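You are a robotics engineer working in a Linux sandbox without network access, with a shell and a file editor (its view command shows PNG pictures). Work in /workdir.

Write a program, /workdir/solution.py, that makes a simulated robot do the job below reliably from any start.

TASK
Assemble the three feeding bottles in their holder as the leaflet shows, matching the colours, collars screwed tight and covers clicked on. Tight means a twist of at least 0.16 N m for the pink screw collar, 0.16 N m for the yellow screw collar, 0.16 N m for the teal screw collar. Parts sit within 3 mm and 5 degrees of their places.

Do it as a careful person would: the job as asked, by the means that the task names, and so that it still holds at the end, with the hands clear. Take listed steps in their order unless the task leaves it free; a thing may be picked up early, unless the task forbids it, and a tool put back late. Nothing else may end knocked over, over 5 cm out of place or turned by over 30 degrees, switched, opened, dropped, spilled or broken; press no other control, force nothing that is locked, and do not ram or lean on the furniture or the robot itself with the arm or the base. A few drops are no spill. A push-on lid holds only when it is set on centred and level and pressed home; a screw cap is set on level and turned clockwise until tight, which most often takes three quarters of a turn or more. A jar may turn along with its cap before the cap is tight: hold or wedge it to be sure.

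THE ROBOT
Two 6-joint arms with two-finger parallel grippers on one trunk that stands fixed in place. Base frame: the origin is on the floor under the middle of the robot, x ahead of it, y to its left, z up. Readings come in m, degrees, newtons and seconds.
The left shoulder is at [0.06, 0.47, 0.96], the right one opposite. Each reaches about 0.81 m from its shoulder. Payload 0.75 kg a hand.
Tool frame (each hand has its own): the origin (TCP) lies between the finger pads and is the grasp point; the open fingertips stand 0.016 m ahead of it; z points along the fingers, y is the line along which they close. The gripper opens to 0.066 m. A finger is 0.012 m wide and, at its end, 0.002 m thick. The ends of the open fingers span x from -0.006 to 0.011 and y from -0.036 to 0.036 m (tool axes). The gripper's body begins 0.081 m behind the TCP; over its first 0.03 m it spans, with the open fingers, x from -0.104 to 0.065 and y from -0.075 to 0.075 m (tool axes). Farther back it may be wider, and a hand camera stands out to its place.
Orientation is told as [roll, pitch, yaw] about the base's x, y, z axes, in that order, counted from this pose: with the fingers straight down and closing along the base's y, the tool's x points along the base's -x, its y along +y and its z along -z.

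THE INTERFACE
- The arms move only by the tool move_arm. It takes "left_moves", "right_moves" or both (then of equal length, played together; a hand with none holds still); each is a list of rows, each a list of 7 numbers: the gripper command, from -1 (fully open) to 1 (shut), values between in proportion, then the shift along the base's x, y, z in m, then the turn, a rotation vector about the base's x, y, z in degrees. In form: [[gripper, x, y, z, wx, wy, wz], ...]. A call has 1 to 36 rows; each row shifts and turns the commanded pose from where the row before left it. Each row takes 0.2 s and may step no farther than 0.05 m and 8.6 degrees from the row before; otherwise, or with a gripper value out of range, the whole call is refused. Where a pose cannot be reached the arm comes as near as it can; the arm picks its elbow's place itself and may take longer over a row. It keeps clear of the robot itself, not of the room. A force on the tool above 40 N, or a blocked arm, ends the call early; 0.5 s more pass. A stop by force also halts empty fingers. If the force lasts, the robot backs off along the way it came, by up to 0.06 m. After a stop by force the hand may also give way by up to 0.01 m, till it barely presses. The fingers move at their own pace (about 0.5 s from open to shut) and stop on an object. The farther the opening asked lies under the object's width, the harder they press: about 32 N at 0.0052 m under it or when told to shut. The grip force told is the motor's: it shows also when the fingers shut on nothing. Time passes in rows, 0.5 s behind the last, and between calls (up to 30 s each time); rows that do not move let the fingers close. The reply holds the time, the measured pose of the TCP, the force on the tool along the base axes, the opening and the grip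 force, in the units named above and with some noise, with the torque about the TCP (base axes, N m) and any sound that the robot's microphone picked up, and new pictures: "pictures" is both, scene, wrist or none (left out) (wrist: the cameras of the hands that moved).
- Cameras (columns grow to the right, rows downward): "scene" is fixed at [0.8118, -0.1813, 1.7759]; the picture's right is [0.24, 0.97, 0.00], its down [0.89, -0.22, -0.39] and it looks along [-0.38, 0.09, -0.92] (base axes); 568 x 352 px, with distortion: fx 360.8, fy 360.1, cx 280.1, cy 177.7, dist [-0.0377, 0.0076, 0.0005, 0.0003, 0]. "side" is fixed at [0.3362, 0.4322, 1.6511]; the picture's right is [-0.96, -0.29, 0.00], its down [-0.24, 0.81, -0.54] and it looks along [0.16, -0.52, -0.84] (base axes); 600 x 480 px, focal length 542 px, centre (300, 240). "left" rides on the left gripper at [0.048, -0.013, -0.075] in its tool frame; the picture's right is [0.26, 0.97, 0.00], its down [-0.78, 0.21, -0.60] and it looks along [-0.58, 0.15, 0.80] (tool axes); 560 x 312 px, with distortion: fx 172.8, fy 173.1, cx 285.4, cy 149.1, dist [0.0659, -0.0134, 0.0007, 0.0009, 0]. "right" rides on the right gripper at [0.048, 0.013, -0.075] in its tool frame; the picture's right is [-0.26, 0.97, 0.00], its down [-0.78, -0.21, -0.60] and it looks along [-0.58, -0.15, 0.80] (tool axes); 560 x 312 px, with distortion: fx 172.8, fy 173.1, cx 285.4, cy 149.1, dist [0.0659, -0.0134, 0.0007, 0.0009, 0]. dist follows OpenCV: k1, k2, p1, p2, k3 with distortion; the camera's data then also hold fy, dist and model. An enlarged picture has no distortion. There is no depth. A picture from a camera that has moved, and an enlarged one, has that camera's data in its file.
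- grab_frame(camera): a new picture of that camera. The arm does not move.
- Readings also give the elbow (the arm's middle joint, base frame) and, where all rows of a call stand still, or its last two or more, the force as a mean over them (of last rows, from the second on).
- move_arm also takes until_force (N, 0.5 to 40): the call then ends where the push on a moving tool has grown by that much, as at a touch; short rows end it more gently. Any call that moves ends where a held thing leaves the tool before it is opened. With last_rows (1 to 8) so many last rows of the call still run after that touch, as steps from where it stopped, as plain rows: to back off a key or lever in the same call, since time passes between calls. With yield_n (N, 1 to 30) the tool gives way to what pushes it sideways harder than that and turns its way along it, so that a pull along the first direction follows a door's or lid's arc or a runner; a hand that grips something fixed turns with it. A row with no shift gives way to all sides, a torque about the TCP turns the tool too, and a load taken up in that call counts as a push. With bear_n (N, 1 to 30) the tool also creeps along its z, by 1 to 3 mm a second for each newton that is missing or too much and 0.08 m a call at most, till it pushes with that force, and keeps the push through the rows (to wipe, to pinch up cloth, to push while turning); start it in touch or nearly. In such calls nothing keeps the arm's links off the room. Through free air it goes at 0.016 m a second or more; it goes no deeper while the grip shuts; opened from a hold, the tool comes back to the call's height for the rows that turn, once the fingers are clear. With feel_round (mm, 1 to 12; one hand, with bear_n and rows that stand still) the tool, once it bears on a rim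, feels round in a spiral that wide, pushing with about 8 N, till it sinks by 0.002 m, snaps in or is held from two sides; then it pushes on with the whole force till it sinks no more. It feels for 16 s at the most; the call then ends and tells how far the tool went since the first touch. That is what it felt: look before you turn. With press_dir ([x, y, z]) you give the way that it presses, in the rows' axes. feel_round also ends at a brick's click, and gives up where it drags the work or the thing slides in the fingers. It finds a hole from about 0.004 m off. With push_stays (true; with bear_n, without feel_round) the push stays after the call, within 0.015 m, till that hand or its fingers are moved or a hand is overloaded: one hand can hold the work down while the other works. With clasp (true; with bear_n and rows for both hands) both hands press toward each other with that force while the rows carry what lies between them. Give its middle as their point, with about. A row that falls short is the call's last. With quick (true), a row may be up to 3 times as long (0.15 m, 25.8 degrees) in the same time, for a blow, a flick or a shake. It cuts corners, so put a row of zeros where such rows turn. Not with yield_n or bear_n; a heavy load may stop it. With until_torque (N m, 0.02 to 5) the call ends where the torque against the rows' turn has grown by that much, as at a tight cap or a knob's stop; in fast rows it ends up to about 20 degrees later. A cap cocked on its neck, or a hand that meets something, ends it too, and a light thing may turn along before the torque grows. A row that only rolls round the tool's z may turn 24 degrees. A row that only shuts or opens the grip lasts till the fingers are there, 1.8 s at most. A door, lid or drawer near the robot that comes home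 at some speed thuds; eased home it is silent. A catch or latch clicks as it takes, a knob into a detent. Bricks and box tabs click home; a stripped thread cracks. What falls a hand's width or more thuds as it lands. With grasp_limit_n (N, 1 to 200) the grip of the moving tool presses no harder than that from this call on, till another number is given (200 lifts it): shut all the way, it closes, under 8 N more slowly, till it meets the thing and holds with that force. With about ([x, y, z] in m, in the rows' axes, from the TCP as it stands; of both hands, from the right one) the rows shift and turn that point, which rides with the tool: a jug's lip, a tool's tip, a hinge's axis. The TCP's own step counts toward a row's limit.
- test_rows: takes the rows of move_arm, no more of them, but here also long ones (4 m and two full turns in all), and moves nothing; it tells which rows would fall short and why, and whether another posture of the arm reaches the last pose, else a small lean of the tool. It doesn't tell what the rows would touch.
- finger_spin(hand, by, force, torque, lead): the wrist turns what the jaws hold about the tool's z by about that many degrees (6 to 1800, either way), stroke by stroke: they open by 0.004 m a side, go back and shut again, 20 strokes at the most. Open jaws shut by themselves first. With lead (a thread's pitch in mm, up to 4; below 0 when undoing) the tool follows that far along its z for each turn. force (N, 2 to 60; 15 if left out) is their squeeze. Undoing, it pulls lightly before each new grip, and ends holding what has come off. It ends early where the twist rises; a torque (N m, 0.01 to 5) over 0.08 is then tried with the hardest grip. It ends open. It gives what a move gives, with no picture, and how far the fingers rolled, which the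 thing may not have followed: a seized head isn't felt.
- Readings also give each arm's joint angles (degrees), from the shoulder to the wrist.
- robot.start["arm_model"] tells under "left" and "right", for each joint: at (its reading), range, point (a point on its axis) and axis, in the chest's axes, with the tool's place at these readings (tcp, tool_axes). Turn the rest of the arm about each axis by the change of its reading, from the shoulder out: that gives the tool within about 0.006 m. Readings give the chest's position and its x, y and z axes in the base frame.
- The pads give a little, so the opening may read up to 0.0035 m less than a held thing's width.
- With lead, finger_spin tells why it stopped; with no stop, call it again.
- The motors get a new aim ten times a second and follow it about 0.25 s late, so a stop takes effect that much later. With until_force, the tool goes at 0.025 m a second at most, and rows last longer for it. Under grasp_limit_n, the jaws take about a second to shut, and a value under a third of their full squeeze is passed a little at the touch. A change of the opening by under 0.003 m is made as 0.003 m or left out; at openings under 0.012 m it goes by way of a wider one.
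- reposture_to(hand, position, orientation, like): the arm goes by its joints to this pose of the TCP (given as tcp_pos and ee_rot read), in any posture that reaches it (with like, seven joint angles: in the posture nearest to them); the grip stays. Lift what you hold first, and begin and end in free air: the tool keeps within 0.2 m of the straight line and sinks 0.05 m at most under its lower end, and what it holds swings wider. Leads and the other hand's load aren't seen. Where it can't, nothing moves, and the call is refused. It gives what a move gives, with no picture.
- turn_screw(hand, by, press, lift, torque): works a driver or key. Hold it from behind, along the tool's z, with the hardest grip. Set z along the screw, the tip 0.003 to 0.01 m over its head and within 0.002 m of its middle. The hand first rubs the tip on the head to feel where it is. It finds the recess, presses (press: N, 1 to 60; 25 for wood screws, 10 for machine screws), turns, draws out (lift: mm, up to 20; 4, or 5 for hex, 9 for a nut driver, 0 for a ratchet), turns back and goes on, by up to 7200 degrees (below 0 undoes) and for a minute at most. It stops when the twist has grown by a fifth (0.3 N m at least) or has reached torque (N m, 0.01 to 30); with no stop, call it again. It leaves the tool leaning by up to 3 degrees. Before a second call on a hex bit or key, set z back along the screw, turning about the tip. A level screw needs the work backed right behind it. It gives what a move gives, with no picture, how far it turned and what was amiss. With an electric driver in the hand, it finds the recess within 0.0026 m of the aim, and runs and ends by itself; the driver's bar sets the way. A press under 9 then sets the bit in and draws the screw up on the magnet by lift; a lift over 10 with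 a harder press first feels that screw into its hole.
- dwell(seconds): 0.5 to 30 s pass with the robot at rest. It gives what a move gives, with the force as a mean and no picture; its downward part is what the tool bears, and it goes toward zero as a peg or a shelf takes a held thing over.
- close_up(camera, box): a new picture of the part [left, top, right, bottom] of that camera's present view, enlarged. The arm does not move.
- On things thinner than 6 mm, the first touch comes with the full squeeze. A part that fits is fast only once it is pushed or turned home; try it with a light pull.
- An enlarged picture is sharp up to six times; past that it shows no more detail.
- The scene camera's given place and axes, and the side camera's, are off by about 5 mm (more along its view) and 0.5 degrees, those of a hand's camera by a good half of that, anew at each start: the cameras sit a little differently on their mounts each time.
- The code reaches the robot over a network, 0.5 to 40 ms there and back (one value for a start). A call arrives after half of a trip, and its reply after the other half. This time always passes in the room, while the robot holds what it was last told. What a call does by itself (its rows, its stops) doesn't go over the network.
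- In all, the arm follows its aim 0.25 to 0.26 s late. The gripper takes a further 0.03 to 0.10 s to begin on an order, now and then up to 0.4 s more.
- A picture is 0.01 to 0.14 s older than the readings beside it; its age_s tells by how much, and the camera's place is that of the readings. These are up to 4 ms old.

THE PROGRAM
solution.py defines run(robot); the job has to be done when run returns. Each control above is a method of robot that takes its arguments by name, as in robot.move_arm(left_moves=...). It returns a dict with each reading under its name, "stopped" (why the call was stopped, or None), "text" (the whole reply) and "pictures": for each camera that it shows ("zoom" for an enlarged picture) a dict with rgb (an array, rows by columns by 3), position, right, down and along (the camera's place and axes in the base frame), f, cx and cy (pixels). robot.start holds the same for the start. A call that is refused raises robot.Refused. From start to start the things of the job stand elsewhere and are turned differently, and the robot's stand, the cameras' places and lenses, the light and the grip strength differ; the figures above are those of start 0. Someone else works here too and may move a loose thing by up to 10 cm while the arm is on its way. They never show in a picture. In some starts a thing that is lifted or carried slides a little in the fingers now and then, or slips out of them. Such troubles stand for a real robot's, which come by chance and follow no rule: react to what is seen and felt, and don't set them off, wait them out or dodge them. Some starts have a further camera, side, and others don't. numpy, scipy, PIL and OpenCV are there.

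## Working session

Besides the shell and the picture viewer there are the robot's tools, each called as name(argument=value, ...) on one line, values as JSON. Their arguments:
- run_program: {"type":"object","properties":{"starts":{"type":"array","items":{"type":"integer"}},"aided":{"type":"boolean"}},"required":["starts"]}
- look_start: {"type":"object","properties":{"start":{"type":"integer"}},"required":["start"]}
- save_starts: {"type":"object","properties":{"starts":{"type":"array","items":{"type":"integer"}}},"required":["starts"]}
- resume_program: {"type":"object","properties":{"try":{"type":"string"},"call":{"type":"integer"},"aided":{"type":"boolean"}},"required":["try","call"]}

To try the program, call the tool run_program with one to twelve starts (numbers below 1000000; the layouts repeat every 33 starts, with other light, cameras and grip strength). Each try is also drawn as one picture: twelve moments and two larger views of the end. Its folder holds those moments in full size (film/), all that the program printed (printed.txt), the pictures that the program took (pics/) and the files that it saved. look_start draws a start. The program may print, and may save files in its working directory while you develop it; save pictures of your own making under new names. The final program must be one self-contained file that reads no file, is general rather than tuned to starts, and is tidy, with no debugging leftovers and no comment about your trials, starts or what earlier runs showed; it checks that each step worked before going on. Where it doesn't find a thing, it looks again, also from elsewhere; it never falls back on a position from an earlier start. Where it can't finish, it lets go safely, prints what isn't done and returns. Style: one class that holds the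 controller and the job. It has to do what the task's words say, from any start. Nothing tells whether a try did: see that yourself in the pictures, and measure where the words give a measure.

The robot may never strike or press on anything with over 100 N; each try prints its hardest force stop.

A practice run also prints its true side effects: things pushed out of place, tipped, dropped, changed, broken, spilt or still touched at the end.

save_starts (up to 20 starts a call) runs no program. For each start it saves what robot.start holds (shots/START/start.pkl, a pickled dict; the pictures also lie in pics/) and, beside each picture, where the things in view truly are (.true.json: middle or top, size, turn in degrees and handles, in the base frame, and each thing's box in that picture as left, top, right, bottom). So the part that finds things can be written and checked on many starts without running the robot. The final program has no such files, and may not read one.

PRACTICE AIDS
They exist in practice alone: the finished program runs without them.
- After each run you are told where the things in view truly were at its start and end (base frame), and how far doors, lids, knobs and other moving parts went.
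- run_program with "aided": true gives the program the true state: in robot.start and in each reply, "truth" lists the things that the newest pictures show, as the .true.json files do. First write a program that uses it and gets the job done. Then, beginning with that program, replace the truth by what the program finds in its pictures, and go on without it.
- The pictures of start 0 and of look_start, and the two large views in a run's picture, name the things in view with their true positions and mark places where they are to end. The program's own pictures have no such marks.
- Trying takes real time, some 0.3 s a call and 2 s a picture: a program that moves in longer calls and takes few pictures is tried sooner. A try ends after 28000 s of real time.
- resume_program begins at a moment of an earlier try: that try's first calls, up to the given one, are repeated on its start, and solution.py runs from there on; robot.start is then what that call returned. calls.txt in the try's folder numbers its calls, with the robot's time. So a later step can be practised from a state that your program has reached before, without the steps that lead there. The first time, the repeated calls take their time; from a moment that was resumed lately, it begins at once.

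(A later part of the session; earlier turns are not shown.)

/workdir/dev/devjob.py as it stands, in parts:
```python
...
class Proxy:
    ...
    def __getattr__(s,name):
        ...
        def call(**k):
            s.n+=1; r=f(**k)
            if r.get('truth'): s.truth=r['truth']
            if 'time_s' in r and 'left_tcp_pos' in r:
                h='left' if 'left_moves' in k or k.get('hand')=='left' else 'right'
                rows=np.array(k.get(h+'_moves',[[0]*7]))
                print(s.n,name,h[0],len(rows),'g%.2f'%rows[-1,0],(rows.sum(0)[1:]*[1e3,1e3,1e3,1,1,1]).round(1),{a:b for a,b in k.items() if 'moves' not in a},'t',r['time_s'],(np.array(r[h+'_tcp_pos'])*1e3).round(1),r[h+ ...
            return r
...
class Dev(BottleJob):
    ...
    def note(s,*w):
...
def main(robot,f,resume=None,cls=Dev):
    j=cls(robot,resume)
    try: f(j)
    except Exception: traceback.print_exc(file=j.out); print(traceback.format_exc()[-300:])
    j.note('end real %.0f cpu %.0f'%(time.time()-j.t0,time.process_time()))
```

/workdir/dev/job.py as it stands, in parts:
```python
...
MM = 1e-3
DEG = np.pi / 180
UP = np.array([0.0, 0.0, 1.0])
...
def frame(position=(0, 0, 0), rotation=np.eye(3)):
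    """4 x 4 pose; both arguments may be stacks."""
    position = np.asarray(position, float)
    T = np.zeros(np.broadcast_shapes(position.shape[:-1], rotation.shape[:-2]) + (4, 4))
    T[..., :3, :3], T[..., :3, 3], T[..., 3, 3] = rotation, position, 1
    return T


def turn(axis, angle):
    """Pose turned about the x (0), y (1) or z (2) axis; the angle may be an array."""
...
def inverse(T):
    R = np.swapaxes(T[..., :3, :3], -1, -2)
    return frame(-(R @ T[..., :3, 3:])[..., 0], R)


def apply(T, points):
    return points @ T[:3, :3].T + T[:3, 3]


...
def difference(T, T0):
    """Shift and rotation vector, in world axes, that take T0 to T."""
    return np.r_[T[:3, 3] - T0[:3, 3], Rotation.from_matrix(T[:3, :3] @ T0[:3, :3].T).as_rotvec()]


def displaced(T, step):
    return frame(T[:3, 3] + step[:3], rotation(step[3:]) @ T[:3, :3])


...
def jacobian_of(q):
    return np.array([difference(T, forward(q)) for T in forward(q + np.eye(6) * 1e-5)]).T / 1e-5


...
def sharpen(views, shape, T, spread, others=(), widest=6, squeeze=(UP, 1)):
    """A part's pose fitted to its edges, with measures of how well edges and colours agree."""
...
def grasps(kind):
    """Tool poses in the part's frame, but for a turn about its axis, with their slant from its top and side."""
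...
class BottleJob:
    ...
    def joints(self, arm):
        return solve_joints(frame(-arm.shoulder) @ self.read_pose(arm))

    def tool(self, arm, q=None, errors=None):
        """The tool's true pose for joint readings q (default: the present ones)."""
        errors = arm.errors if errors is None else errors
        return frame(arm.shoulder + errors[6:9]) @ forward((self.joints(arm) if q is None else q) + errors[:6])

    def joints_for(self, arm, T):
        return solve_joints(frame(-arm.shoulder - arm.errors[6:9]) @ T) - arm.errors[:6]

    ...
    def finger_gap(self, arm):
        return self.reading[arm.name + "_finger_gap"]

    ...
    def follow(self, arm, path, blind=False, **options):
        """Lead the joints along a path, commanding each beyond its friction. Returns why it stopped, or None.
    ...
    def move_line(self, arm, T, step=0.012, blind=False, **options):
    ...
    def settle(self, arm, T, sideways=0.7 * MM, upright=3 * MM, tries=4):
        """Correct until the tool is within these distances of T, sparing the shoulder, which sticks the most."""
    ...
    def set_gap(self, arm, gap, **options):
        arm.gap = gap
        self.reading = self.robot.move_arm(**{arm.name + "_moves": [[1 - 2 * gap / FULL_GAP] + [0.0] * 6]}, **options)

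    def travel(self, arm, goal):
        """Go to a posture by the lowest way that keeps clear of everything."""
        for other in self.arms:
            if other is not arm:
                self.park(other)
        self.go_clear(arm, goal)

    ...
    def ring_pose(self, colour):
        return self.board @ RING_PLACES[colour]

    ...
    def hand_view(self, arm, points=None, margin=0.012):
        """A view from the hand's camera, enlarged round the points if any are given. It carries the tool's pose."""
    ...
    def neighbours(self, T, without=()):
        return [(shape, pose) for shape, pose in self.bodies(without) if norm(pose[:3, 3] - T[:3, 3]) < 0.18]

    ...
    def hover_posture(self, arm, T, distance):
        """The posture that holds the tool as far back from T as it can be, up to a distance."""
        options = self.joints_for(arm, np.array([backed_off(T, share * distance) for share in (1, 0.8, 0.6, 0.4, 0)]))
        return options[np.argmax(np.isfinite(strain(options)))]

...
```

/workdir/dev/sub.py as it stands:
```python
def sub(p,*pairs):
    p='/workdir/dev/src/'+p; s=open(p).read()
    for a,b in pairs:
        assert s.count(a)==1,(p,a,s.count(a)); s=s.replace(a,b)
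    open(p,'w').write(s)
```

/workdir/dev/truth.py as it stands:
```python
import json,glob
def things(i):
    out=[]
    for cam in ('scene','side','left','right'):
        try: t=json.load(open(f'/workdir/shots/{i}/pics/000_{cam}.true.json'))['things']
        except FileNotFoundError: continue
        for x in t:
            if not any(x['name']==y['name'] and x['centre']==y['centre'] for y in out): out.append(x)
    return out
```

```bash
cd /workdir; sed 's/  */ /g; s/\[ /[/g' runs/013_start49/log.txt | sed "s/'name': //; s/'centre': //; s/'foot_top_z'.*//; s/teal //" | cut -c1-150
```

```text
 369 498 slant 15.000 .................000000000000000000000000000....
 369 498 slant 20.000 .................100000000000000000000000001....
 369 498 slant 25.000 ..................1100000000000000000000000.....
 369 498 slant 30.000 ...................100000000000000000000000.....
 369 498 slant 35.000 ....................00000000000000000000000.....
 369 498 slant 40.000 ....................100000001...10000000001.....
 369 498 slant 45.000 ....................10000001.....0000000001.....
 369 498 slant 50.000 .....................0000001.....1000000002.....
 369 498 slant 55.000 .....................0000001.....100000000......
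 369 498 slant 60.000 .....................10000113...2100000000......
 369 498 slant 65.000 .....................1000112....3110000000......
 369 498 slant 70.000 .....................200112......211000001......
 369 498 slant 75.000 .....................21111.......211100001......
 370 498 before {'feeding bottle', [0.459, -0.076, 0.814], 'yaw': -4.0, 'tilt': 0, 
 370 498 before {'screw collar', [0.459, -0.076, 0.874], 'yaw': 30.0, 'tilt': 0, 
 373 504 seated collar d [-2.8 -0.4 0.4 -0.1 -0.1 0. ] 0.53 0.92 at [21.2 -81.9 110.9] tilt 0.1
 376 507 turn 0 -15.000 [0.2 0.7 2.5 -0.1 -0.6 0.6] [10.6, 7.0, -1.8] [-0.08, -0.01, 0.07]
 377 508 turn 0 -30.000 [0.5 1.2 2.9 -0.4 -0.7 0.7] [9.9, 5.8, -2.4] [0.03, -0.01, 0.12]
 378 509 turn 0 -45.000 [0.2 1.5 4.3 -0.9 -0.7 0.8] [9.4, 6.6, -3.1] [0.18, -0.02, 0.06]
 379 510 turn 0 -60.000 [0.4 1. 3.7 -1.2 -0.8 0.6] [8.0, 5.3, -2.1] [0.06, 0.04, 0.04]
 380 511 turn 0 -75.000 [0.5 1.6 3.3 -1.7 -0.3 0.6] [6.6, 5.6, -1.8] [-0.03, 0.06, 0.03]
 381 512 turn 0 -90.000 [-0.1 1.6 3.5 -2.2 0. 0.3] [5.2, 5.7, -1.7] [-0.02, 0.01, 0.0]
 382 514 turn 0 -105.000 [-2. 0.5 1.7 -2.4 0.5 0.2] [-2.6, -3.8, 1.7] [0.35, -0.09, 0.06]
 383 515 turn 0 -120.000 [-2.6 2.1 1.3 -2.6 0.7 0.6] [-4.9, -4.7, 2.2] [0.33, 0.09, 0.16]
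 384 516 turn 0 -135.000 [-2.4 3.5 1.3 -2.3 1.2 0.4] [-2.7, -4.1, 1.8] [0.51, -0.04, 0.14]
 385 517 turn 0 -150.000 [-2.5 4.2 1.1 -1.9 1.3 0.5] [-4.8, -3.1, 2.7] [0.58, -0.06, 0.24]
 386 518 turn 0 -165.000 [-1.8 5.5 0.9 -1.7 1.3 0.5] [-3.4, -4.4, 1.6] [0.69, -0.31, 0.25]
 387 518 stroke {'feeding bottle', [0.457, -0.074, 0.815], 'yaw': -115.0, 'tilt': 4, 
 387 518 stroke {'screw collar', [0.454, -0.07, 0.875], 'yaw': -133.0, 'tilt': 5, 
 391 526 seated collar d [0.6 0.2 0.5 0.2 -0.1 0. ] 0.53 0.90 at [21.8 -81.6 111.4] tilt 0.2
 395 530 turn 1 -15.000 [0.1 0.9 4.2 -0.3 -0.6 0.3] [10.6, 6.1, -1.4] [-0.06, 0.1, 0.09]
 396 531 turn 1 -30.000 [-1.1 1.7 4.6 -0.7 -0.9 0.7] [9.0, 4.9, -1.8] [-0.07, 0.08, 0.15]
 397 532 turn 1 -45.000 [-0.8 2.3 5.4 -1.2 -0.8 0.8] [7.4, 5.0, -1.8] [0.03, 0.1, 0.04]
 398 533 turn 1 -60.000 [-1.1 3.3 6.1 -1.6 -0.9 0.6] [8.7, 4.8, -2.4] [0.06, 0.02, 0.08]
 399 534 turn 1 -75.000 [-0.7 3.2 5.1 -2.3 -0.3 0.7] [8.0, 5.5, -1.5] [0.0, 0.12, 0.04]
 400 535 turn 1 -90.000 [-1.5 3. 6. -2.6 -0.2 0.3] [5.9, 5.1, -2.0] [0.05, 0.05, -0.02]
 401 536 turn 1 -105.000 [-3.8 1.9 2.1 -3.2 0.7 0.3] [-3.9, -4.4, -0.4] [0.35, -0.09, 0.06]
 402 538 turn 1 -120.000 [-5.1 3.6 2.5 -3.1 0.9 0.5] [-3.9, -4.1, 0.4] [0.4, 0.0, 0.07]
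 403 539 turn 1 -135.000 [-4.8 4.7 2.3 -2.9 1.3 0.5] [-3.7, -3.9, 0.6] [0.51, -0.06, 0.18]
 404 540 turn 1 -150.000 [-3.9 5.8 2.4 -2.4 1.6 0.4] [-2.5, -3.9, 0.5] [0.6, -0.22, 0.23]
 405 541 turn 1 -165.000 [-2.6 6.5 1.9 -2.4 1.8 0.8] [-2.9, -5.4, 0.4] [0.62, -0.35, 0.25]
 406 541 stroke {'feeding bottle', [0.457, -0.074, 0.815], 'yaw': 112.0, 'tilt': 4, 
 406 541 stroke {'screw collar', [0.455, -0.07, 0.874], 'yaw': 62.0, 'tilt': 4, 
 410 549 seated collar d [-0.1 -0.3 -0.3 0.2 -0.1 -0. ] 0.52 0.93 at [21.8 -81.9 111.1] tilt 0.2
 414 553 turn 2 -15.000 [-0.5 0.9 -2.1 -0.1 -0.2 0.4] [9.2, 7.4, -0.6] [0.01, 0.12, 0.14]
 415 554 turn 2 -30.000 [-0.3 1.2 -1.9 -0.5 -0.2 0.1] [9.7, 6.3, -1.5] [0.07, 0.11, 0.08]
 416 555 turn 2 -45.000 [0. 0.8 -1.8 -0.9 -0.1 0. ] [8.1, 5.3, -1.2] [0.09, 0.09, 0.06]
 417 556 turn 2 -60.000 [-0.2 1.1 -1.4 -1.3 -0. 0.1] [6.1, 5.1, -2.0] [0.01, 0.09, 0.09]
 418 557 turn 2 -75.000 [-0.3 1.6 -1.6 -1.4 0.2 -0. ] [5.5, 5.0, -1.0] [-0.06, 0.2, 0.05]
 419 558 turn 2 -90.000 [-1. 1.8 -1.5 -1.6 0.2 0.1] [4.4, 6.4, -0.5] [-0.05, 0.22, 0.0]
 420 559 turn 2 -105.000 [-2.3 1.4 -0.9 -1.5 0.2 -0.2] [-4.4, -3.4, 3.4] [0.32, 0.1, 0.08]
 421 560 turn 2 -120.000 [-2.2 3. -1.2 -1.7 0.6 -0.1] [-3.2, -2.5, 2.9] [0.43, 0.06, 0.12]
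 422 562 turn 2 -135.000 [-1.9 3.6 -1.2 -1.5 0.5 -0.2] [-2.6, -2.7, 2.9] [0.65, -0.02, 0.16]
 423 563 turn 2 -150.000 [-0.7 3.8 -1.7 -1.4 0.8 -0.2] [-2.2, -2.7, 3.2] [0.61, -0.22, 0.22]
 424 564 turn 2 -165.000 [0.5 3.7 -1.9 -1.7 0.8 0.1] [-2.1, -3.5, 3.0] [0.62, -0.36, 0.24]
 425 564 stroke {'feeding bottle', [0.458, -0.074, 0.815], 'yaw': 10.0, 'tilt': 3, 
 425 564 stroke {'screw collar', [0.457, -0.072, 0.873], 'yaw': -105.0, 'tilt': 3, 
 429 572 seated collar d [0.2 0.2 -1. 0.2 -0. -0. ] 0.52 0.89 at [22. -81.7 110. ] tilt 0.2
 433 576 turn 3 -15.000 [0.1 0.2 1.5 -0.3 -0.4 0.2] [9.5, 7.2, 0.5] [-0.02, 0.19, 0.12]
 434 577 turn 3 -30.000 [0.1 0.4 1.7 -0.5 -0.3 0.2] [8.4, 7.0, 0.9] [0.12, 0.1, 0.07]
 435 578 turn 3 -45.000 [0.4 0.6 1.8 -1. -0.2 0.4] [8.3, 6.5, 0.3] [0.15, 0.08, 0.1]
 436 579 turn 3 -60.000 [0.7 0.6 1.6 -1.2 -0.1 0.2] [7.2, 5.2, 0.1] [0.05, 0.14, 0.06]
 437 580 turn 3 -75.000 [0.2 1. 1.9 -1.4 0. 0.2] [6.4, 6.1, 0.0] [0.07, 0.18, 0.04]
 438 581 turn 3 -90.000 [-0.4 1.5 1.9 -1.7 0.1 0.1] [4.5, 5.2, -0.1] [0.23, -0.03, 0.04]
 439 583 turn 3 -105.000 [-1. 0.8 2.1 -1.8 0.4 -0. ] [-4.5, -4.3, 4.6] [0.28, 0.17, 0.08]
 440 584 turn 3 -120.000 [-0.8 2.3 2. -2. 0.6 -0. ] [-4.4, -3.1, 3.6] [0.43, 0.19, 0.12]
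 441 585 turn 3 -135.000 [-0.6 2.9 2. -1.8 0.9 0.1] [-3.5, -3.9, 5.9] [0.48, 0.12, 0.13]
 442 586 turn 3 -150.000 [-0.4 3.3 1.6 -1.6 1. 0.2] [-2.7, -3.7, 4.3] [0.56, -0.15, 0.21]
 443 587 turn 3 -165.000 [1.1 3.6 1.2 -1.6 1. 0.1] [-2.9, -2.7, 4.2] [0.63, -0.21, 0.17]
 444 587 stroke {'feeding bottle', [0.459, -0.075, 0.815], 'yaw': -92.0, 'tilt': 2, 
 444 587 stroke {'screw collar', [0.459, -0.072, 0.873], 'yaw': 90.0, 'tilt': 3, 
 448 595 seated collar d [-0.2 -0.5 0.1 0.1 0. -0. ] 0.54 0.92 at [21.8 -82.1 110.2] tilt 0.1
 451 598 turn 4 -15.000 [-0.611 0.089 0.877 -0.101 -0.473 0.406] [10.6, 6.5, 0.0] [-0.07, -0.04, 0.12]
 452 599 turn 4 -30.000 [-0.731 0.599 0.917 -0.499 -0.603 0.638] [9.9, 6.9, 0.5] [0.07, -0.11, 0.11]
 453 600 turn 4 -45.000 [-0.7 0.9 1.2 -0.8 -0.6 0.4] [7.5, 4.3, -0.6] [0.13, 0.0, 0.08]
 454 601 turn 4 -60.000 [-0.4 0.8 1.2 -1.1 -0.4 0.4] [7.9, 6.1, 0.1] [0.09, -0.01, 0.03]
 455 602 turn 4 -75.000 [-0.9 1.2 1.4 -1.5 -0.3 0.4] [7.0, 5.9, 0.2] [0.08, 0.1, 0.05]
 456 604 turn 4 -90.000 [-1.3 1.1 1.5 -1.8 0.1 0.3] [3.7, 4.0, -0.4] [0.27, -0.15, 0.05]
 457 605 turn 4 -105.000 [-1.8 1.6 1.3 -1.8 0.4 0.4] [-3.9, -4.6, 4.7] [0.29, 0.05, 0.07]
 458 606 turn 4 -120.000 [-2.3 3.1 1.7 -2.1 0.6 0.2] [-3.5, -4.4, 3.7] [0.37, 0.02, 0.15]
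 459 607 turn 4 -135.000 [-2.5 3.7 1.5 -1.9 0.8 0.3] [-3.1, -3.1, 3.5] [0.55, -0.09, 0.18]
 460 608 turn 4 -150.000 [-2.3 4.3 1.2 -1.7 0.8 0.4] [-1.5, -3.5, 3.4] [0.6, -0.24, 0.23]
 461 609 turn 4 -165.000 [-0.1 4. 0.6 -1.7 1.2 0.5] [-3.2, -4.9, 5.2] [0.56, -0.25, 0.22]
 462 609 stroke {'feeding bottle', [0.458, -0.075, 0.815], 'yaw': 167.0, 'tilt': 2, 
 462 609 stroke {'screw collar', [0.457, -0.073, 0.872], 'yaw': -74.0, 'tilt': 2, 
 466 617 seated collar d [-0.3 0.9 -0.7 0. 0. -0. ] 0.53 0.92 at [21.5 -81.2 109.4] tilt 0.0
 470 621 turn 5 -15.000 [-0.2 1.1 1. -0.4 -0.1 0.3] [9.6, 7.1, -0.3] [-0.06, 0.2, 0.15]
 471 622 turn 5 -30.000 [-0.4 1.2 1.3 -0.5 -0.3 0.3] [8.5, 6.2, 0.1] [-0.03, 0.08, 0.12]
 472 623 turn 5 -45.000 [-0.6 1.6 1.8 -0.9 -0.4 0.5] [8.5, 6.1, -0.7] [0.11, 0.1, 0.1]
 473 624 turn 5 -60.000 [-0.7 1.7 1.3 -1.4 -0.4 0.3] [7.0, 5.9, -1.0] [0.06, 0.12, 0.09]
 474 625 turn 5 -75.000 [-1. 1.9 1.7 -1.8 -0.1 0.2] [7.0, 6.3, 0.2] [0.06, 0.12, 0.02]
 475 626 turn 5 -90.000 [-1.1 2.5 1.6 -1.9 0.1 0.1] [5.6, 6.7, -0.7] [0.01, 0.18, -0.02]
 476 628 turn 5 -105.000 [-1.2 1.9 2.2 -2. 0.4 -0.1] [-4.1, -4.8, 4.6] [0.32, 0.12, 0.1]
 477 629 turn 5 -120.000 [-2.3 2.5 1.8 -2. 0.3 0.2] [-3.4, -3.3, 2.0] [0.46, 0.04, 0.12]
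 478 630 turn 5 -135.000 [-1.3 3.7 1.7 -2.2 0.7 0.3] [-3.6, -4.7, 2.8] [0.46, 0.07, 0.12]
 479 631 turn 5 -150.000 [0. 3.7 1.3 -2.2 1.2 0.1] [-1.2, -4.0, 2.8] [0.42, -0.14, 0.16]
 480 632 turn 5 -165.000 [0.5 3. 0.9 -2. 1.2 0.3] [-3.3, -5.8, 3.5] [0.45, -0.24, 0.19]
 481 632 stroke {'feeding bottle', [0.458, -0.075, 0.815], 'yaw': 66.0, 'tilt': 3, 
 481 632 stroke {'screw collar', [0.456, -0.072, 0.872], 'yaw': 122.0, 'tilt': 3, 
 485 640 seated collar d [0.2 -1. -0.1 -0.1 -0. 0. ] 0.50 0.84 at [21.7 -82.3 109.3] tilt 0.1
 489 644 turn 6 -15.000 [-0.248 -0.272 -0.886 -0.218 -0.245 0.267] [10.4, 8.4, -1.0] [0.07, 0.03, 0.11]
 490 645 turn 6 -30.000 [-0.329 0.109 -0.432 -0.368 -0.317 0.491] [9.8, 7.6, -1.3] [0.15, -0.04, 0.13]
 491 646 turn 6 -45.000 [-0.2 0.2 -1.1 -0.7 -0.2 0.4] [7.7, 5.4, -2.2] [0.13, 0.04, 0.08]
 492 648 turn 6 -60.000 [-0.2 0.2 -0. -1.1 -0.2 0.3] [7.0, 6.0, -1.9] [0.12, 0.11, 0.05]
 493 649 turn 6 -75.000 [-0.2 0.2 -0.8 -1.1 0.3 -0. ] [7.4, 6.1, -1.8] [0.09, 0.09, 0.07]
 494 650 turn 6 -90.000 [-1.1 0.4 -0.5 -1.8 0.5 -0.1] [5.8, 6.2, -2.3] [0.04, 0.14, 0.04]
 495 651 turn 6 -105.000 [-1.7 0.9 -1.3 -1.6 0.7 -0.1] [-6.3, -4.6, 4.0] [0.29, 0.27, 0.09]
 496 652 turn 6 -120.000 [-2.5 2. -1.3 -1.6 0.9 -0. ] [-3.0, -2.5, 2.8] [0.58, 0.01, 0.12]
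 497 653 turn 6 -135.000 [-3. 2.7 -1.5 -1.3 1.1 0.1] [-2.8, -2.0, 1.6] [0.72, 0.03, 0.18]
 498 654 turn 6 -150.000 [-2.5 4. -1.7 -1.2 1.1 0. ] [-2.6, -1.2, 1.7] [0.79, -0.18, 0.21]
 499 656 turn 6 -165.000 [-1.5 4.3 -1.9 -1.3 1. 0. ] [-2.9, -4.1, 2.1] [0.73, -0.34, 0.24]
 500 656 stroke {'feeding bottle', [0.458, -0.075, 0.815], 'yaw': -37.0, 'tilt': 3, 
 500 656 stroke {'screw collar', [0.456, -0.072, 0.871], 'yaw': -43.0, 'tilt': 3, 
 502 663 end real 692 cpu 4
```

```bash
cd /workdir
python - <<'E'
import sys; sys.path.insert(0,'/workdir/dev')
import numpy as np
from truth import things
out=[]
for i in range(33):
    b=[t for t in things(i) if 'board' in t['name'] or 'holder' in t['name']]
    out.append('%d:%s'%(i,[(t['name'][7:11],t['centre'][:2],t['yaw']) for t in b][:1]))
print(' '.join(out).replace("'work', ",'').replace('[(','').replace(')]',''))
E
cat > solution.py <<'E'
import sys; sys.path.insert(0,'/workdir/dev')
from devjob import *
def truth(j,tag,colour):
    j.robot.grab_frame(camera='scene')
    j.note(tag,' | '.join('%s %s y%s t%s'%(t['name'][-6:],t['centre'],t.get('yaw'),t.get('tilt')) for t in j.robot.truth if (colour in t['name'] and 'cover' not in t['name']) or 'holder' in t['name']))
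def exp(j):
    arm=j.arms[1]; colour='teal'
    T=j.ring_pose(colour)@frame([-.002,-.0015,.1015])
    holds,slant,under=grasps('collar')
    part=j.stacks[colour][-1]; part.T=T
    hold=holds[under][4]; a0,a1=110*DEG,-10*DEG
    def pose(a,T): return T@turn(2,a)@hold
    def look(a):
        j.move_line(arm,pose(a,T),.008)
        v=j.hand_view(arm,apply(T,part.shape.skin))
        f=sharpen([v],part.shape,T,[.003]*3+[.03]*3,j.neighbours(T,[part]),4)
        j.note('seated','collar',v,[(part.shape,f.T)],T,f.share,f.support)
        return frame(f.T[:3,3],T[:3,:3])
    arm.gap=.060
    j.travel(arm,j.hover_posture(arm,pose(a1,T),.04))
    for s in range(9):
        if s==0:
            Ts=[look(a) for a in np.linspace(a1,a0,5)]; T=Ts[-1]; off=np.array([t[:3,3]-T[:3,3] for t in Ts])
        else:
            j.move_line(arm,pose(a1,T),.008)
            j.follow(arm,j.joints_for(arm,np.array([pose(a,T) for a in np.linspace(a1,a0,10)])))
            T=look(a0)
        j.settle(arm,pose(a0,T),1*MM,2*MM,2)
        j.set_gap(arm,0,grasp_limit_n=200)
        start=j.tool(arm); grasp=inverse(T@turn(2,a0))@start
        A=np.r_[a0,a0,a0,a0,np.linspace(a0,a1,30)]
        path=j.joints_for(arm,np.array([frame([np.interp(a,np.linspace(a1,a0,5),off[:,k]) for k in range(3)])@T@turn(2,a)@grasp for a in A]))
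        press=(10,20,20,20,20,20,25,30,30)[s]
        stop=j.follow(arm,path,bear_n=press,press_dir=[0,0,-1],until_torque=.25)
        j.note('turn',s,press,difference(j.tool(arm),pose(a1,T))/np.repeat([MM,DEG],3),j.reading['right_ft_force'],j.reading['right_moment'],j.reading['text'].split('\n')[-3:] if s<2 else '')
        truth(j,'stroke',colour)
        j.set_gap(arm,.060)
def run(robot): main(robot,exp,'/workdir/runs/012_start49/ck/369_collar_teal.pkl')
E
```

```text
0:[0.535, -0.095], -90.0 1:'hold', [0.46, -0.095], -90.0 2:'hold', [0.46, 0.055], -90.0 3:'hold', [0.46, -0.045], -90.0 4:[0.535, -0.095], -90.0 5:'hold', [0.46, -0.095], -90.0 6:[0.435, -0.045], -90.0 7:[0.585, -0.045], -90.0 8:[0.485, -0.045], -90.0 9:'hold', [0.56, -0.095], -90.0 10:'hold', [0.46, -0.045], -90.0 11:'hold', [0.51, 0.005], -90.0 12:'hold', [0.51, -0.045], -90.0 13:'hold', [0.56, -0.045], -90.0 14:'hold', [0.51, -0.045], -90.0 15:[0.485, 0.005], -90.0 16:[0.435, 0.005], -90.0 17:[0.485, 0.055], -90.0 18:[0.585, -0.045], -90.0 19:'hold', [0.46, 0.055], -90.0 20:[0.485, 0.005], -90.0 21:[0.435, 0.005], -90.0 22:[0.435, -0.095], -90.0 23:'hold', [0.51, -0.045], -90.0 24:'hold', [0.46, -0.095], -90.0 25:'hold', [0.46, 0.055], -90.0 26:'hold', [0.51, 0.055], -90.0 27:'hold', [0.51, 0.005], -90.0 28:'hold', [0.51, 0.055], -90.0 29:'hold', [0.51, -0.045], -90.0 30:'hold', [0.46, 0.055], -90.0 31:[0.485, -0.095], -90.0 32:'hold', [0.46, 0.055], -90.0
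```

resume_program(try="012_start49", call=369, aided=true)

```text
start 49: the program ran to its end; ended at 668 s after 94 calls; force stops 0; side effects: none; picture: runs/014_start49/film.png
truly, at the start (base frame, m): pink feeding bottle middle [0.331, -0.045, 0.805], turned 28.0 degrees; blue vent tube middle [0.326, 0.182, 0.764], turned -131.0 degrees; silicone teat middle [0.543, -0.155, 0.773], turned -111.0 degrees; yellow feeding bottle middle [0.29, 0.254, 0.805], turned -173.0 degrees; blue vent tube middle [0.481, 0.246, 0.764], turned 176.0 degrees; silicone teat middle [0.299, -0.181, 0.773], turned 100.0 degrees; teal feeding bottle middle [0.423, 0.331, 0.805], turned 83.0 degrees; blue vent tube middle [0.425, 0.173, 0.764], turned 180.0 degrees; silicone teat middle [0.563, -0.342, 0.773], turned 24.0 degrees; pink screw collar middle [0.389, -0.244, 0.763], turned -159.0 degrees; pink teat cover middle [0.545, -0.24, 0.776], turned -90.0 degrees; yellow screw collar middle [0.46, -0.163, 0.763], turned -90.0 degrees; yellow teat cover middle [0.29, -0.304, 0.776], turned 74.0 degrees; teal screw collar middle [0.335, 0.068, 0.763], turned 67.0 degrees; teal teat cover middle [0.448, -0.333, 0.776], turned -176.0 degrees; bottle work board middle [0.435, 0.005, 0.767], turned -90.0 degrees
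truly, at the end (base frame, m): pink feeding bottle middle [0.46, 0.085, 0.814], turned 44.0 degrees; silicone teat middle [0.461, 0.006, 0.891], turned -100.0 degrees; yellow feeding bottle middle [0.461, 0.005, 0.814], turned 99.0 degrees; blue vent tube middle [0.461, -0.075, 0.834], turned 65.0 degrees; silicone teat middle [0.461, -0.075, 0.891], turned -26.0 degrees; teal feeding bottle middle [0.461, -0.075, 0.814], turned -4.0 degrees; blue vent tube middle [0.46, 0.084, 0.834], turned 6.0 degrees; silicone teat middle [0.402, -0.037, 0.763], turned 55.0 degrees; pink screw collar middle [0.46, 0.085, 0.874], turned 171.0 degrees; pink teat cover middle [0.545, -0.24, 0.776], turned -90.0 degrees; yellow screw collar middle [0.461, 0.005, 0.874], turned -112.0 degrees; yellow teat cover middle [0.29, -0.304, 0.776], turned 74.0 degrees; teal screw collar middle [0.461, -0.075, 0.869], turned -177.0 degrees; teal teat cover middle [0.448, -0.333, 0.776], turned -176.0 degrees; bottle holder middle [0.461, 0.006, 0.768], turned -89.0 degrees; bottle work board middle [0.435, 0.005, 0.767], turned -90.0 degrees
```

```bash
cd /workdir; sed 's/  */ /g; s/\[ /[/g' runs/014_start49/log.txt | cut -c1-190; grep bear_n runs/014_start49/calls.log | sed 's/  */ /g; s/right joints allow.*\]//' | cut -c1-400 | head -3
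```

```text
 372 502 seated collar d [1.5 -1. 0.4 0.2 0.3 -0. ] 0.51 0.89 at [24.5 -82.5 110.9] tilt 0.4
 374 505 seated collar d [1.4 -0. 0.7 -0.2 0.3 -0. ] 0.51 0.95 at [24.3 -81.6 111.2] tilt 0.4
 376 507 seated collar d [0.7 0.1 0.8 -0.2 0.2 0. ] 0.52 0.95 at [23.6 -81.4 111.3] tilt 0.3
 378 509 seated collar d [0.4 0.5 0.7 0. 0.2 -0. ] 0.46 0.94 at [23.3 -81. 111.2] tilt 0.2
 380 511 seated collar d [-0.6 -0.4 0.9 -0.3 -0. 0. ] 0.42 0.89 at [22.4 -82. 111.4] tilt 0.3
 384 516 stopped: stopped in row 4 (right hand): the torque grew by the amount asked; the commanded pose is now the measured one
 384 516 turn 0 10 [5.9 -1.5 3.8 -0.1 -0.8 119.7] [0.5, -0.1, 5.5] [-0.15, 0.21, 0.01] ['chest position: [-0.0001, -0.0, 0.9601]', 'chest axes: [[1.0, 0.0, 0.0002], [0.0, 1.0, 0.0001], [-0.0
 385 516 stroke bottle [0.46, -0.075, 0.814] y-4.0 t0 | collar [0.46, -0.074, 0.874] y30.0 t0 | holder [0.459, 0.004, 0.768] y-90.0 t0
 390 529 seated collar d [0.8 1.2 -0.4 -0.1 -0.2 -0. ] 0.46 0.92 at [23.3 -80.8 111. ] tilt 0.2
 394 534 stopped: stopped in row 5 (right hand): the torque grew by the amount asked; the commanded pose is now the measured one
 394 534 turn 1 20 [6.1 -0.9 -1.2 0.4 -1.6 119.3] [0.9, 0.3, 6.2] [-0.17, 0.1, 0.01] ['chest position: [-0.0002, -0.0001, 0.9601]', 'chest axes: [[1.0, 0.0, 0.0002], [0.0, 1.0, 0.0001], [-0.
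 395 534 stroke bottle [0.461, -0.074, 0.814] y-4.0 t1 | collar [0.461, -0.073, 0.874] y30.0 t1 | holder [0.459, 0.004, 0.768] y-90.0 t0
 400 548 seated collar d [0.1 -0.5 -0. -0.1 -0.2 0. ] 0.46 0.93 at [23.4 -81.4 111. ] tilt 0.2
 404 560 stopped: stopped in row 33 (right hand): the torque grew by the amount asked; the commanded pose is now the measured one
 404 560 turn 2 20 [16. 3.8 -16.5 -2.5 -2.6 12.3] [3.1, 4.6, 5.6] [-0.29, 0.24, -0.05] 
 405 560 stroke bottle [0.466, -0.074, 0.816] y-1.0 t8 | collar [0.474, -0.071, 0.875] y-76.0 t8 | holder [0.46, 0.005, 0.768] y-90.0 t0
 410 567 seated collar d [1. 1.1 2.2 0.2 -0.5 -0. ] 0.45 0.93 at [24.6 -80.2 113.2] tilt 0.5
 413 579 turn 3 20 [12.1 1.2 -4.2 -1.3 -2.5 1.1] [-7.6, -11.7, 23.8] [-0.14, -0.07, 0.16] 
 414 579 stroke bottle [0.466, -0.074, 0.816] y-3.0 t7 | collar [0.473, -0.074, 0.873] y161.0 t7 | holder [0.46, 0.005, 0.768] y-90.0 t0
 419 587 seated collar d [-0.1 0.2 0.3 0.2 -0.5 0. ] 0.44 0.91 at [24.6 -79.9 113.5] tilt 0.5
 422 597 turn 4 20 [12.3 0.3 -2.7 -1.5 -2.5 0.8] [-6.1, -10.5, 23.7] [-0.11, -0.17, 0.14] 
 423 597 stroke bottle [0.466, -0.074, 0.816] y-3.0 t6 | collar [0.472, -0.074, 0.872] y46.0 t7 | holder [0.46, 0.005, 0.768] y-90.0 t0
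 428 605 seated collar d [-0.8 -0.7 -1. -0. -0.4 -0. ] 0.43 0.89 at [23.9 -80.6 112.5] tilt 0.4
 432 615 turn 5 20 [15.7 0.6 -8.7 -1.4 -2.6 0.3] [-6.8, -10.9, 24.0] [-0.15, -0.06, 0.18] 
 433 615 stroke bottle [0.466, -0.074, 0.816] y-4.0 t7 | collar [0.473, -0.074, 0.871] y-66.0 t7 | holder [0.461, 0.005, 0.768] y-89.0 t0
 438 623 seated collar d [-0.2 0.3 -2.2 -0. -0.3 -0. ] 0.41 0.90 at [23.8 -80.3 110.3] tilt 0.3
 441 632 stopped: stopped in row 30 (right hand): the torque grew by the amount asked; the commanded pose is now the measured one
 441 632 turn 6 25 [15.8 5. -18.5 -1.5 -4.2 23.7] [0.5, 3.1, 7.0] [-0.45, 0.37, -0.09] 
 442 632 stroke bottle [0.466, -0.072, 0.816] y-2.0 t7 | collar [0.473, -0.069, 0.871] y-155.0 t7 | holder [0.461, 0.005, 0.768] y-89.0 t0
 447 641 seated collar d [0.6 -0.1 -3.5 -0.2 0. -0. ] 0.40 0.91 at [24.4 -80.4 106.8] tilt 0.2
 451 648 stopped: stopped in row 10 (right hand): the torque grew by the amount asked; the commanded pose is now the measured one
 451 648 turn 7 30 [9.5 9. -8. -0.8 -6.7 102.1] [-2.3, -1.2, 2.9] [-0.03, -0.05, -0.08] 
 452 648 stroke bottle [0.464, -0.069, 0.816] y-1.0 t8 | collar [0.467, -0.062, 0.871] y-168.0 t8 | holder [0.461, 0.006, 0.768] y-89.0 t0
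 457 660 seated collar d [0.8 -0.5 -0.1 -0.1 -0.2 -0. ] 0.41 0.95 at [25.3 -81. 106.7] tilt 0.2
 461 666 stopped: stopped in row 9 (right hand): the torque grew by the amount asked; the commanded pose is now the measured one
 461 666 turn 8 30 [6.3 2.7 -6. -1.1 -4.4 114.5] [-7.5, -6.0, -0.3] [0.01, -0.11, -0.04] 
 462 666 stroke bottle [0.463, -0.072, 0.819] y-4.0 t4 | collar [0.464, -0.069, 0.874] y-177.0 t4 | holder [0.461, 0.006, 0.768] y-89.0 t0
 463 668 end real 627 cpu 3
384 move_arm r 34 g1.00 [ 1.4 2.7 -1.1 1.4 -5.9 -120.8] {'bear_n': 10, 'press_dir': [0, 0, -1], 'until_torque': 0.25} t 515.7 [460. -78.4 882.8] [1.0, -17.8, 108.3] F [ 0.5 -0.1 5.5] M [-0.15 0.21 0.01] gap 46.3 31.1 stopped in row 4 (right hand): the torque grew by the amount asked; the commanded pose is now the measured one  | stopped in row 4 (right hand): the torque grew by the amount asked; t
394 move_arm r 34 g1.00 [ 1.4 3.5 -2.3 1.2 -5.9 -120.8] {'bear_n': 20, 'press_dir': [0, 0, -1], 'until_torque': 0.25} t 534.5 [460.9 -76.5 877.4] [0.8, -18.6, 108.0] F [0.9 0.3 6.2] M [-0.17 0.1 0.01] gap 46.3 30.7 stopped in row 5 (right hand): the torque grew by the amount asked; the commanded pose is now the measured one  | stopped in row 5 (right hand): the torque grew by the amount asked; the
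404 move_arm r 34 g1.00 [ 1.9 6.2 -1.9 1.4 -5.8 -120.8] {'bear_n': 20, 'press_dir': [0, 0, -1], 'until_torque': 0.25} t 559.7 [474.6 -71.2 866.9] [-4.0, -23.9, 1.9] F [3.1 4.6 5.6] M [-0.29 0.24 -0.05] gap 44.8 30.4 stopped in row 33 (right hand): the torque grew by the amount asked; the commanded pose is now the measured one  | stopped in row 33 (right hand): the torque grew by the amount asked; 
```

```bash
cd /workdir
cat > solution.py <<'E'
import sys; sys.path.insert(0,'/workdir/dev')
from devjob import *
def truth(j,tag,colour):
    j.robot.grab_frame(camera='scene')
    j.note(tag,' | '.join('%s %s y%s t%s'%(t['name'][-6:],t['centre'][2],t.get('yaw'),t.get('tilt')) for t in j.robot.truth if (colour in t['name'] and 'cover' not in t['name'])))
K=np.array([86,530,454,21,74,21.])
def exp(j):
    arm=j.arms[1]; colour='teal'; rec=[]
    T=j.ring_pose(colour)@frame([-.002,-.0015,.1015])
    holds,slant,under=grasps('collar')
    part=j.stacks[colour][-1]; part.T=T
    hold=holds[under][4]; a0,a1=110*DEG,-10*DEG
    def pose(a,T): return T@turn(2,a)@hold
    def look(a):
        j.move_line(arm,pose(a,T),.008)
        v=j.hand_view(arm,apply(T,part.shape.skin))
        f=sharpen([v],part.shape,T,[.003]*3+[.03]*3,j.neighbours(T,[part]),4)
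        j.note('seated','collar',v,[(part.shape,f.T)],T,f.share,f.support)
        return frame(f.T[:3,3],T[:3,:3])
    def loaded(P,press,mz=0):
        q=j.joints_for(arm,P); F=-UP*press
        return q+jacobian_of(q).T@np.r_[F,np.cross(T[:3,3]-P[:3,3],F)]/K
    def report(tag,P):
        r=j.reading; q=j.joints(arm); e=difference(j.tool(arm),P)
        M=np.array(r['right_moment'])+np.cross(j.tool(arm)[:3,3]-T[:3,3],r['right_ft_force'])
        j.note(tag,(e/np.repeat([MM,DEG],3)).round(1),r['right_ft_force'],M.round(2),'gap %.1f'%(j.finger_gap(arm)/MM))
        rec.append((arm.planned+arm.lead,q,r['right_ft_force'],r['right_moment']))
        return e
    arm.gap=.060
    j.travel(arm,j.hover_posture(arm,pose(a0,T),.04))
    for s in range(6):
        if s:
            j.move_line(arm,pose(a,T),.008)
            j.follow(arm,j.joints_for(arm,np.array([pose(b,T) for b in np.linspace(a,a0,10)])))
        T=look(a0)
        j.settle(arm,pose(a0,T),1*MM,2*MM,2)
        j.set_gap(arm,0,grasp_limit_n=200)
        grasp=inverse(T@turn(2,a0))@j.tool(arm); press=(15,15,20,20,20,25)[s]
        def P(a): return frame(UP*(a-a0)/(2*np.pi)*.0033)@T@turn(2,a)@grasp
        j.follow(arm,[loaded(P(a0),press*k) for k in (.3,.6,1)])
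        e=report('pressed %d'%press,P(a0)); bias=np.zeros(6); a=a0
        while a>a1+DEG:
            bias-=.6*e*[1,1,0,1,1,0]
            done=s*120+(a0-a)/DEG
            step=(30 if done<505 else 5 if done<600 else 10)*DEG
            A=np.linspace(a,a-step,int(step/(5*DEG))+1)[1:]; a=A[-1]
            j.follow(arm,[loaded(displaced(P(b),bias),press) for b in A],blind=True)
            e=report('turn %d'%(s*120+(a0-a)/DEG),P(a))
            if done>505 and round(done)%20==0: truth(j,'  now',colour)
        j.note('bias',bias/np.repeat([MM,DEG],3))
        truth(j,'stroke',colour)
        j.follow(arm,[loaded(P(a),press*k) for k in (.5,0)],blind=True)
        j.set_gap(arm,.060)
        pickle.dump(rec,open('rec.pkl','wb'))
    look(a)
def run(robot): main(robot,exp,'/workdir/runs/012_start49/ck/369_collar_teal.pkl')
E
```

```text
(no output)
```

resume_program(try="012_start49", call=369, aided=true)

```text
start 49: the program ran to its end; ended at 620 s after 120 calls; force stops 0; side effects: none; picture: runs/015_start49/film.png
truly, at the start (base frame, m): pink feeding bottle middle [0.331, -0.045, 0.805], turned 28.0 degrees; blue vent tube middle [0.326, 0.182, 0.764], turned -131.0 degrees; silicone teat middle [0.543, -0.155, 0.773], turned -111.0 degrees; yellow feeding bottle middle [0.29, 0.254, 0.805], turned -173.0 degrees; blue vent tube middle [0.481, 0.246, 0.764], turned 176.0 degrees; silicone teat middle [0.299, -0.181, 0.773], turned 100.0 degrees; teal feeding bottle middle [0.423, 0.331, 0.805], turned 83.0 degrees; blue vent tube middle [0.425, 0.173, 0.764], turned 180.0 degrees; silicone teat middle [0.563, -0.342, 0.773], turned 24.0 degrees; pink screw collar middle [0.389, -0.244, 0.763], turned -159.0 degrees; pink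 teat cover middle [0.545, -0.24, 0.776], turned -90.0 degrees; yellow screw collar middle [0.46, -0.163, 0.763], turned -90.0 degrees; yellow teat cover middle [0.29, -0.304, 0.776], turned 74.0 degrees; teal screw collar middle [0.335, 0.068, 0.763], turned 67.0 degrees; teal teat cover middle [0.448, -0.333, 0.776], turned -176.0 degrees; bottle work board middle [0.435, 0.005, 0.767], turned -90.0 degrees
truly, at the end (base frame, m): pink feeding bottle middle [0.459, 0.084, 0.814], turned 43.0 degrees; blue vent tube middle [0.458, 0.005, 0.834], turned 108.0 degrees; silicone teat middle [0.458, 0.005, 0.891], turned -97.0 degrees; yellow feeding bottle middle [0.459, 0.004, 0.814], turned 98.0 degrees; blue vent tube middle [0.459, -0.077, 0.834], turned 17.0 degrees; silicone teat middle [0.459, -0.077, 0.891], turned -82.0 degrees; teal feeding bottle middle [0.459, -0.076, 0.814], turned -43.0 degrees; blue vent tube middle [0.459, 0.083, 0.834], turned 6.0 degrees; pink screw collar middle [0.459, 0.084, 0.874], turned 171.0 degrees; pink teat cover middle [0.545, -0.24, 0.776], turned -90.0 degrees; yellow screw collar middle [0.459, 0.004, 0.874], turned -113.0 degrees; yellow teat cover middle [0.29, -0.304, 0.776], turned 74.0 degrees; teal screw collar middle [0.459, -0.076, 0.868], turned 32.0 degrees; teal teat cover middle [0.448, -0.333, 0.776], turned -176.0 degrees; bottle holder middle [0.459, 0.005, 0.768], turned -90.0 degrees; bottle work board middle [0.435, 0.005, 0.767], turned -90.0 degrees
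```

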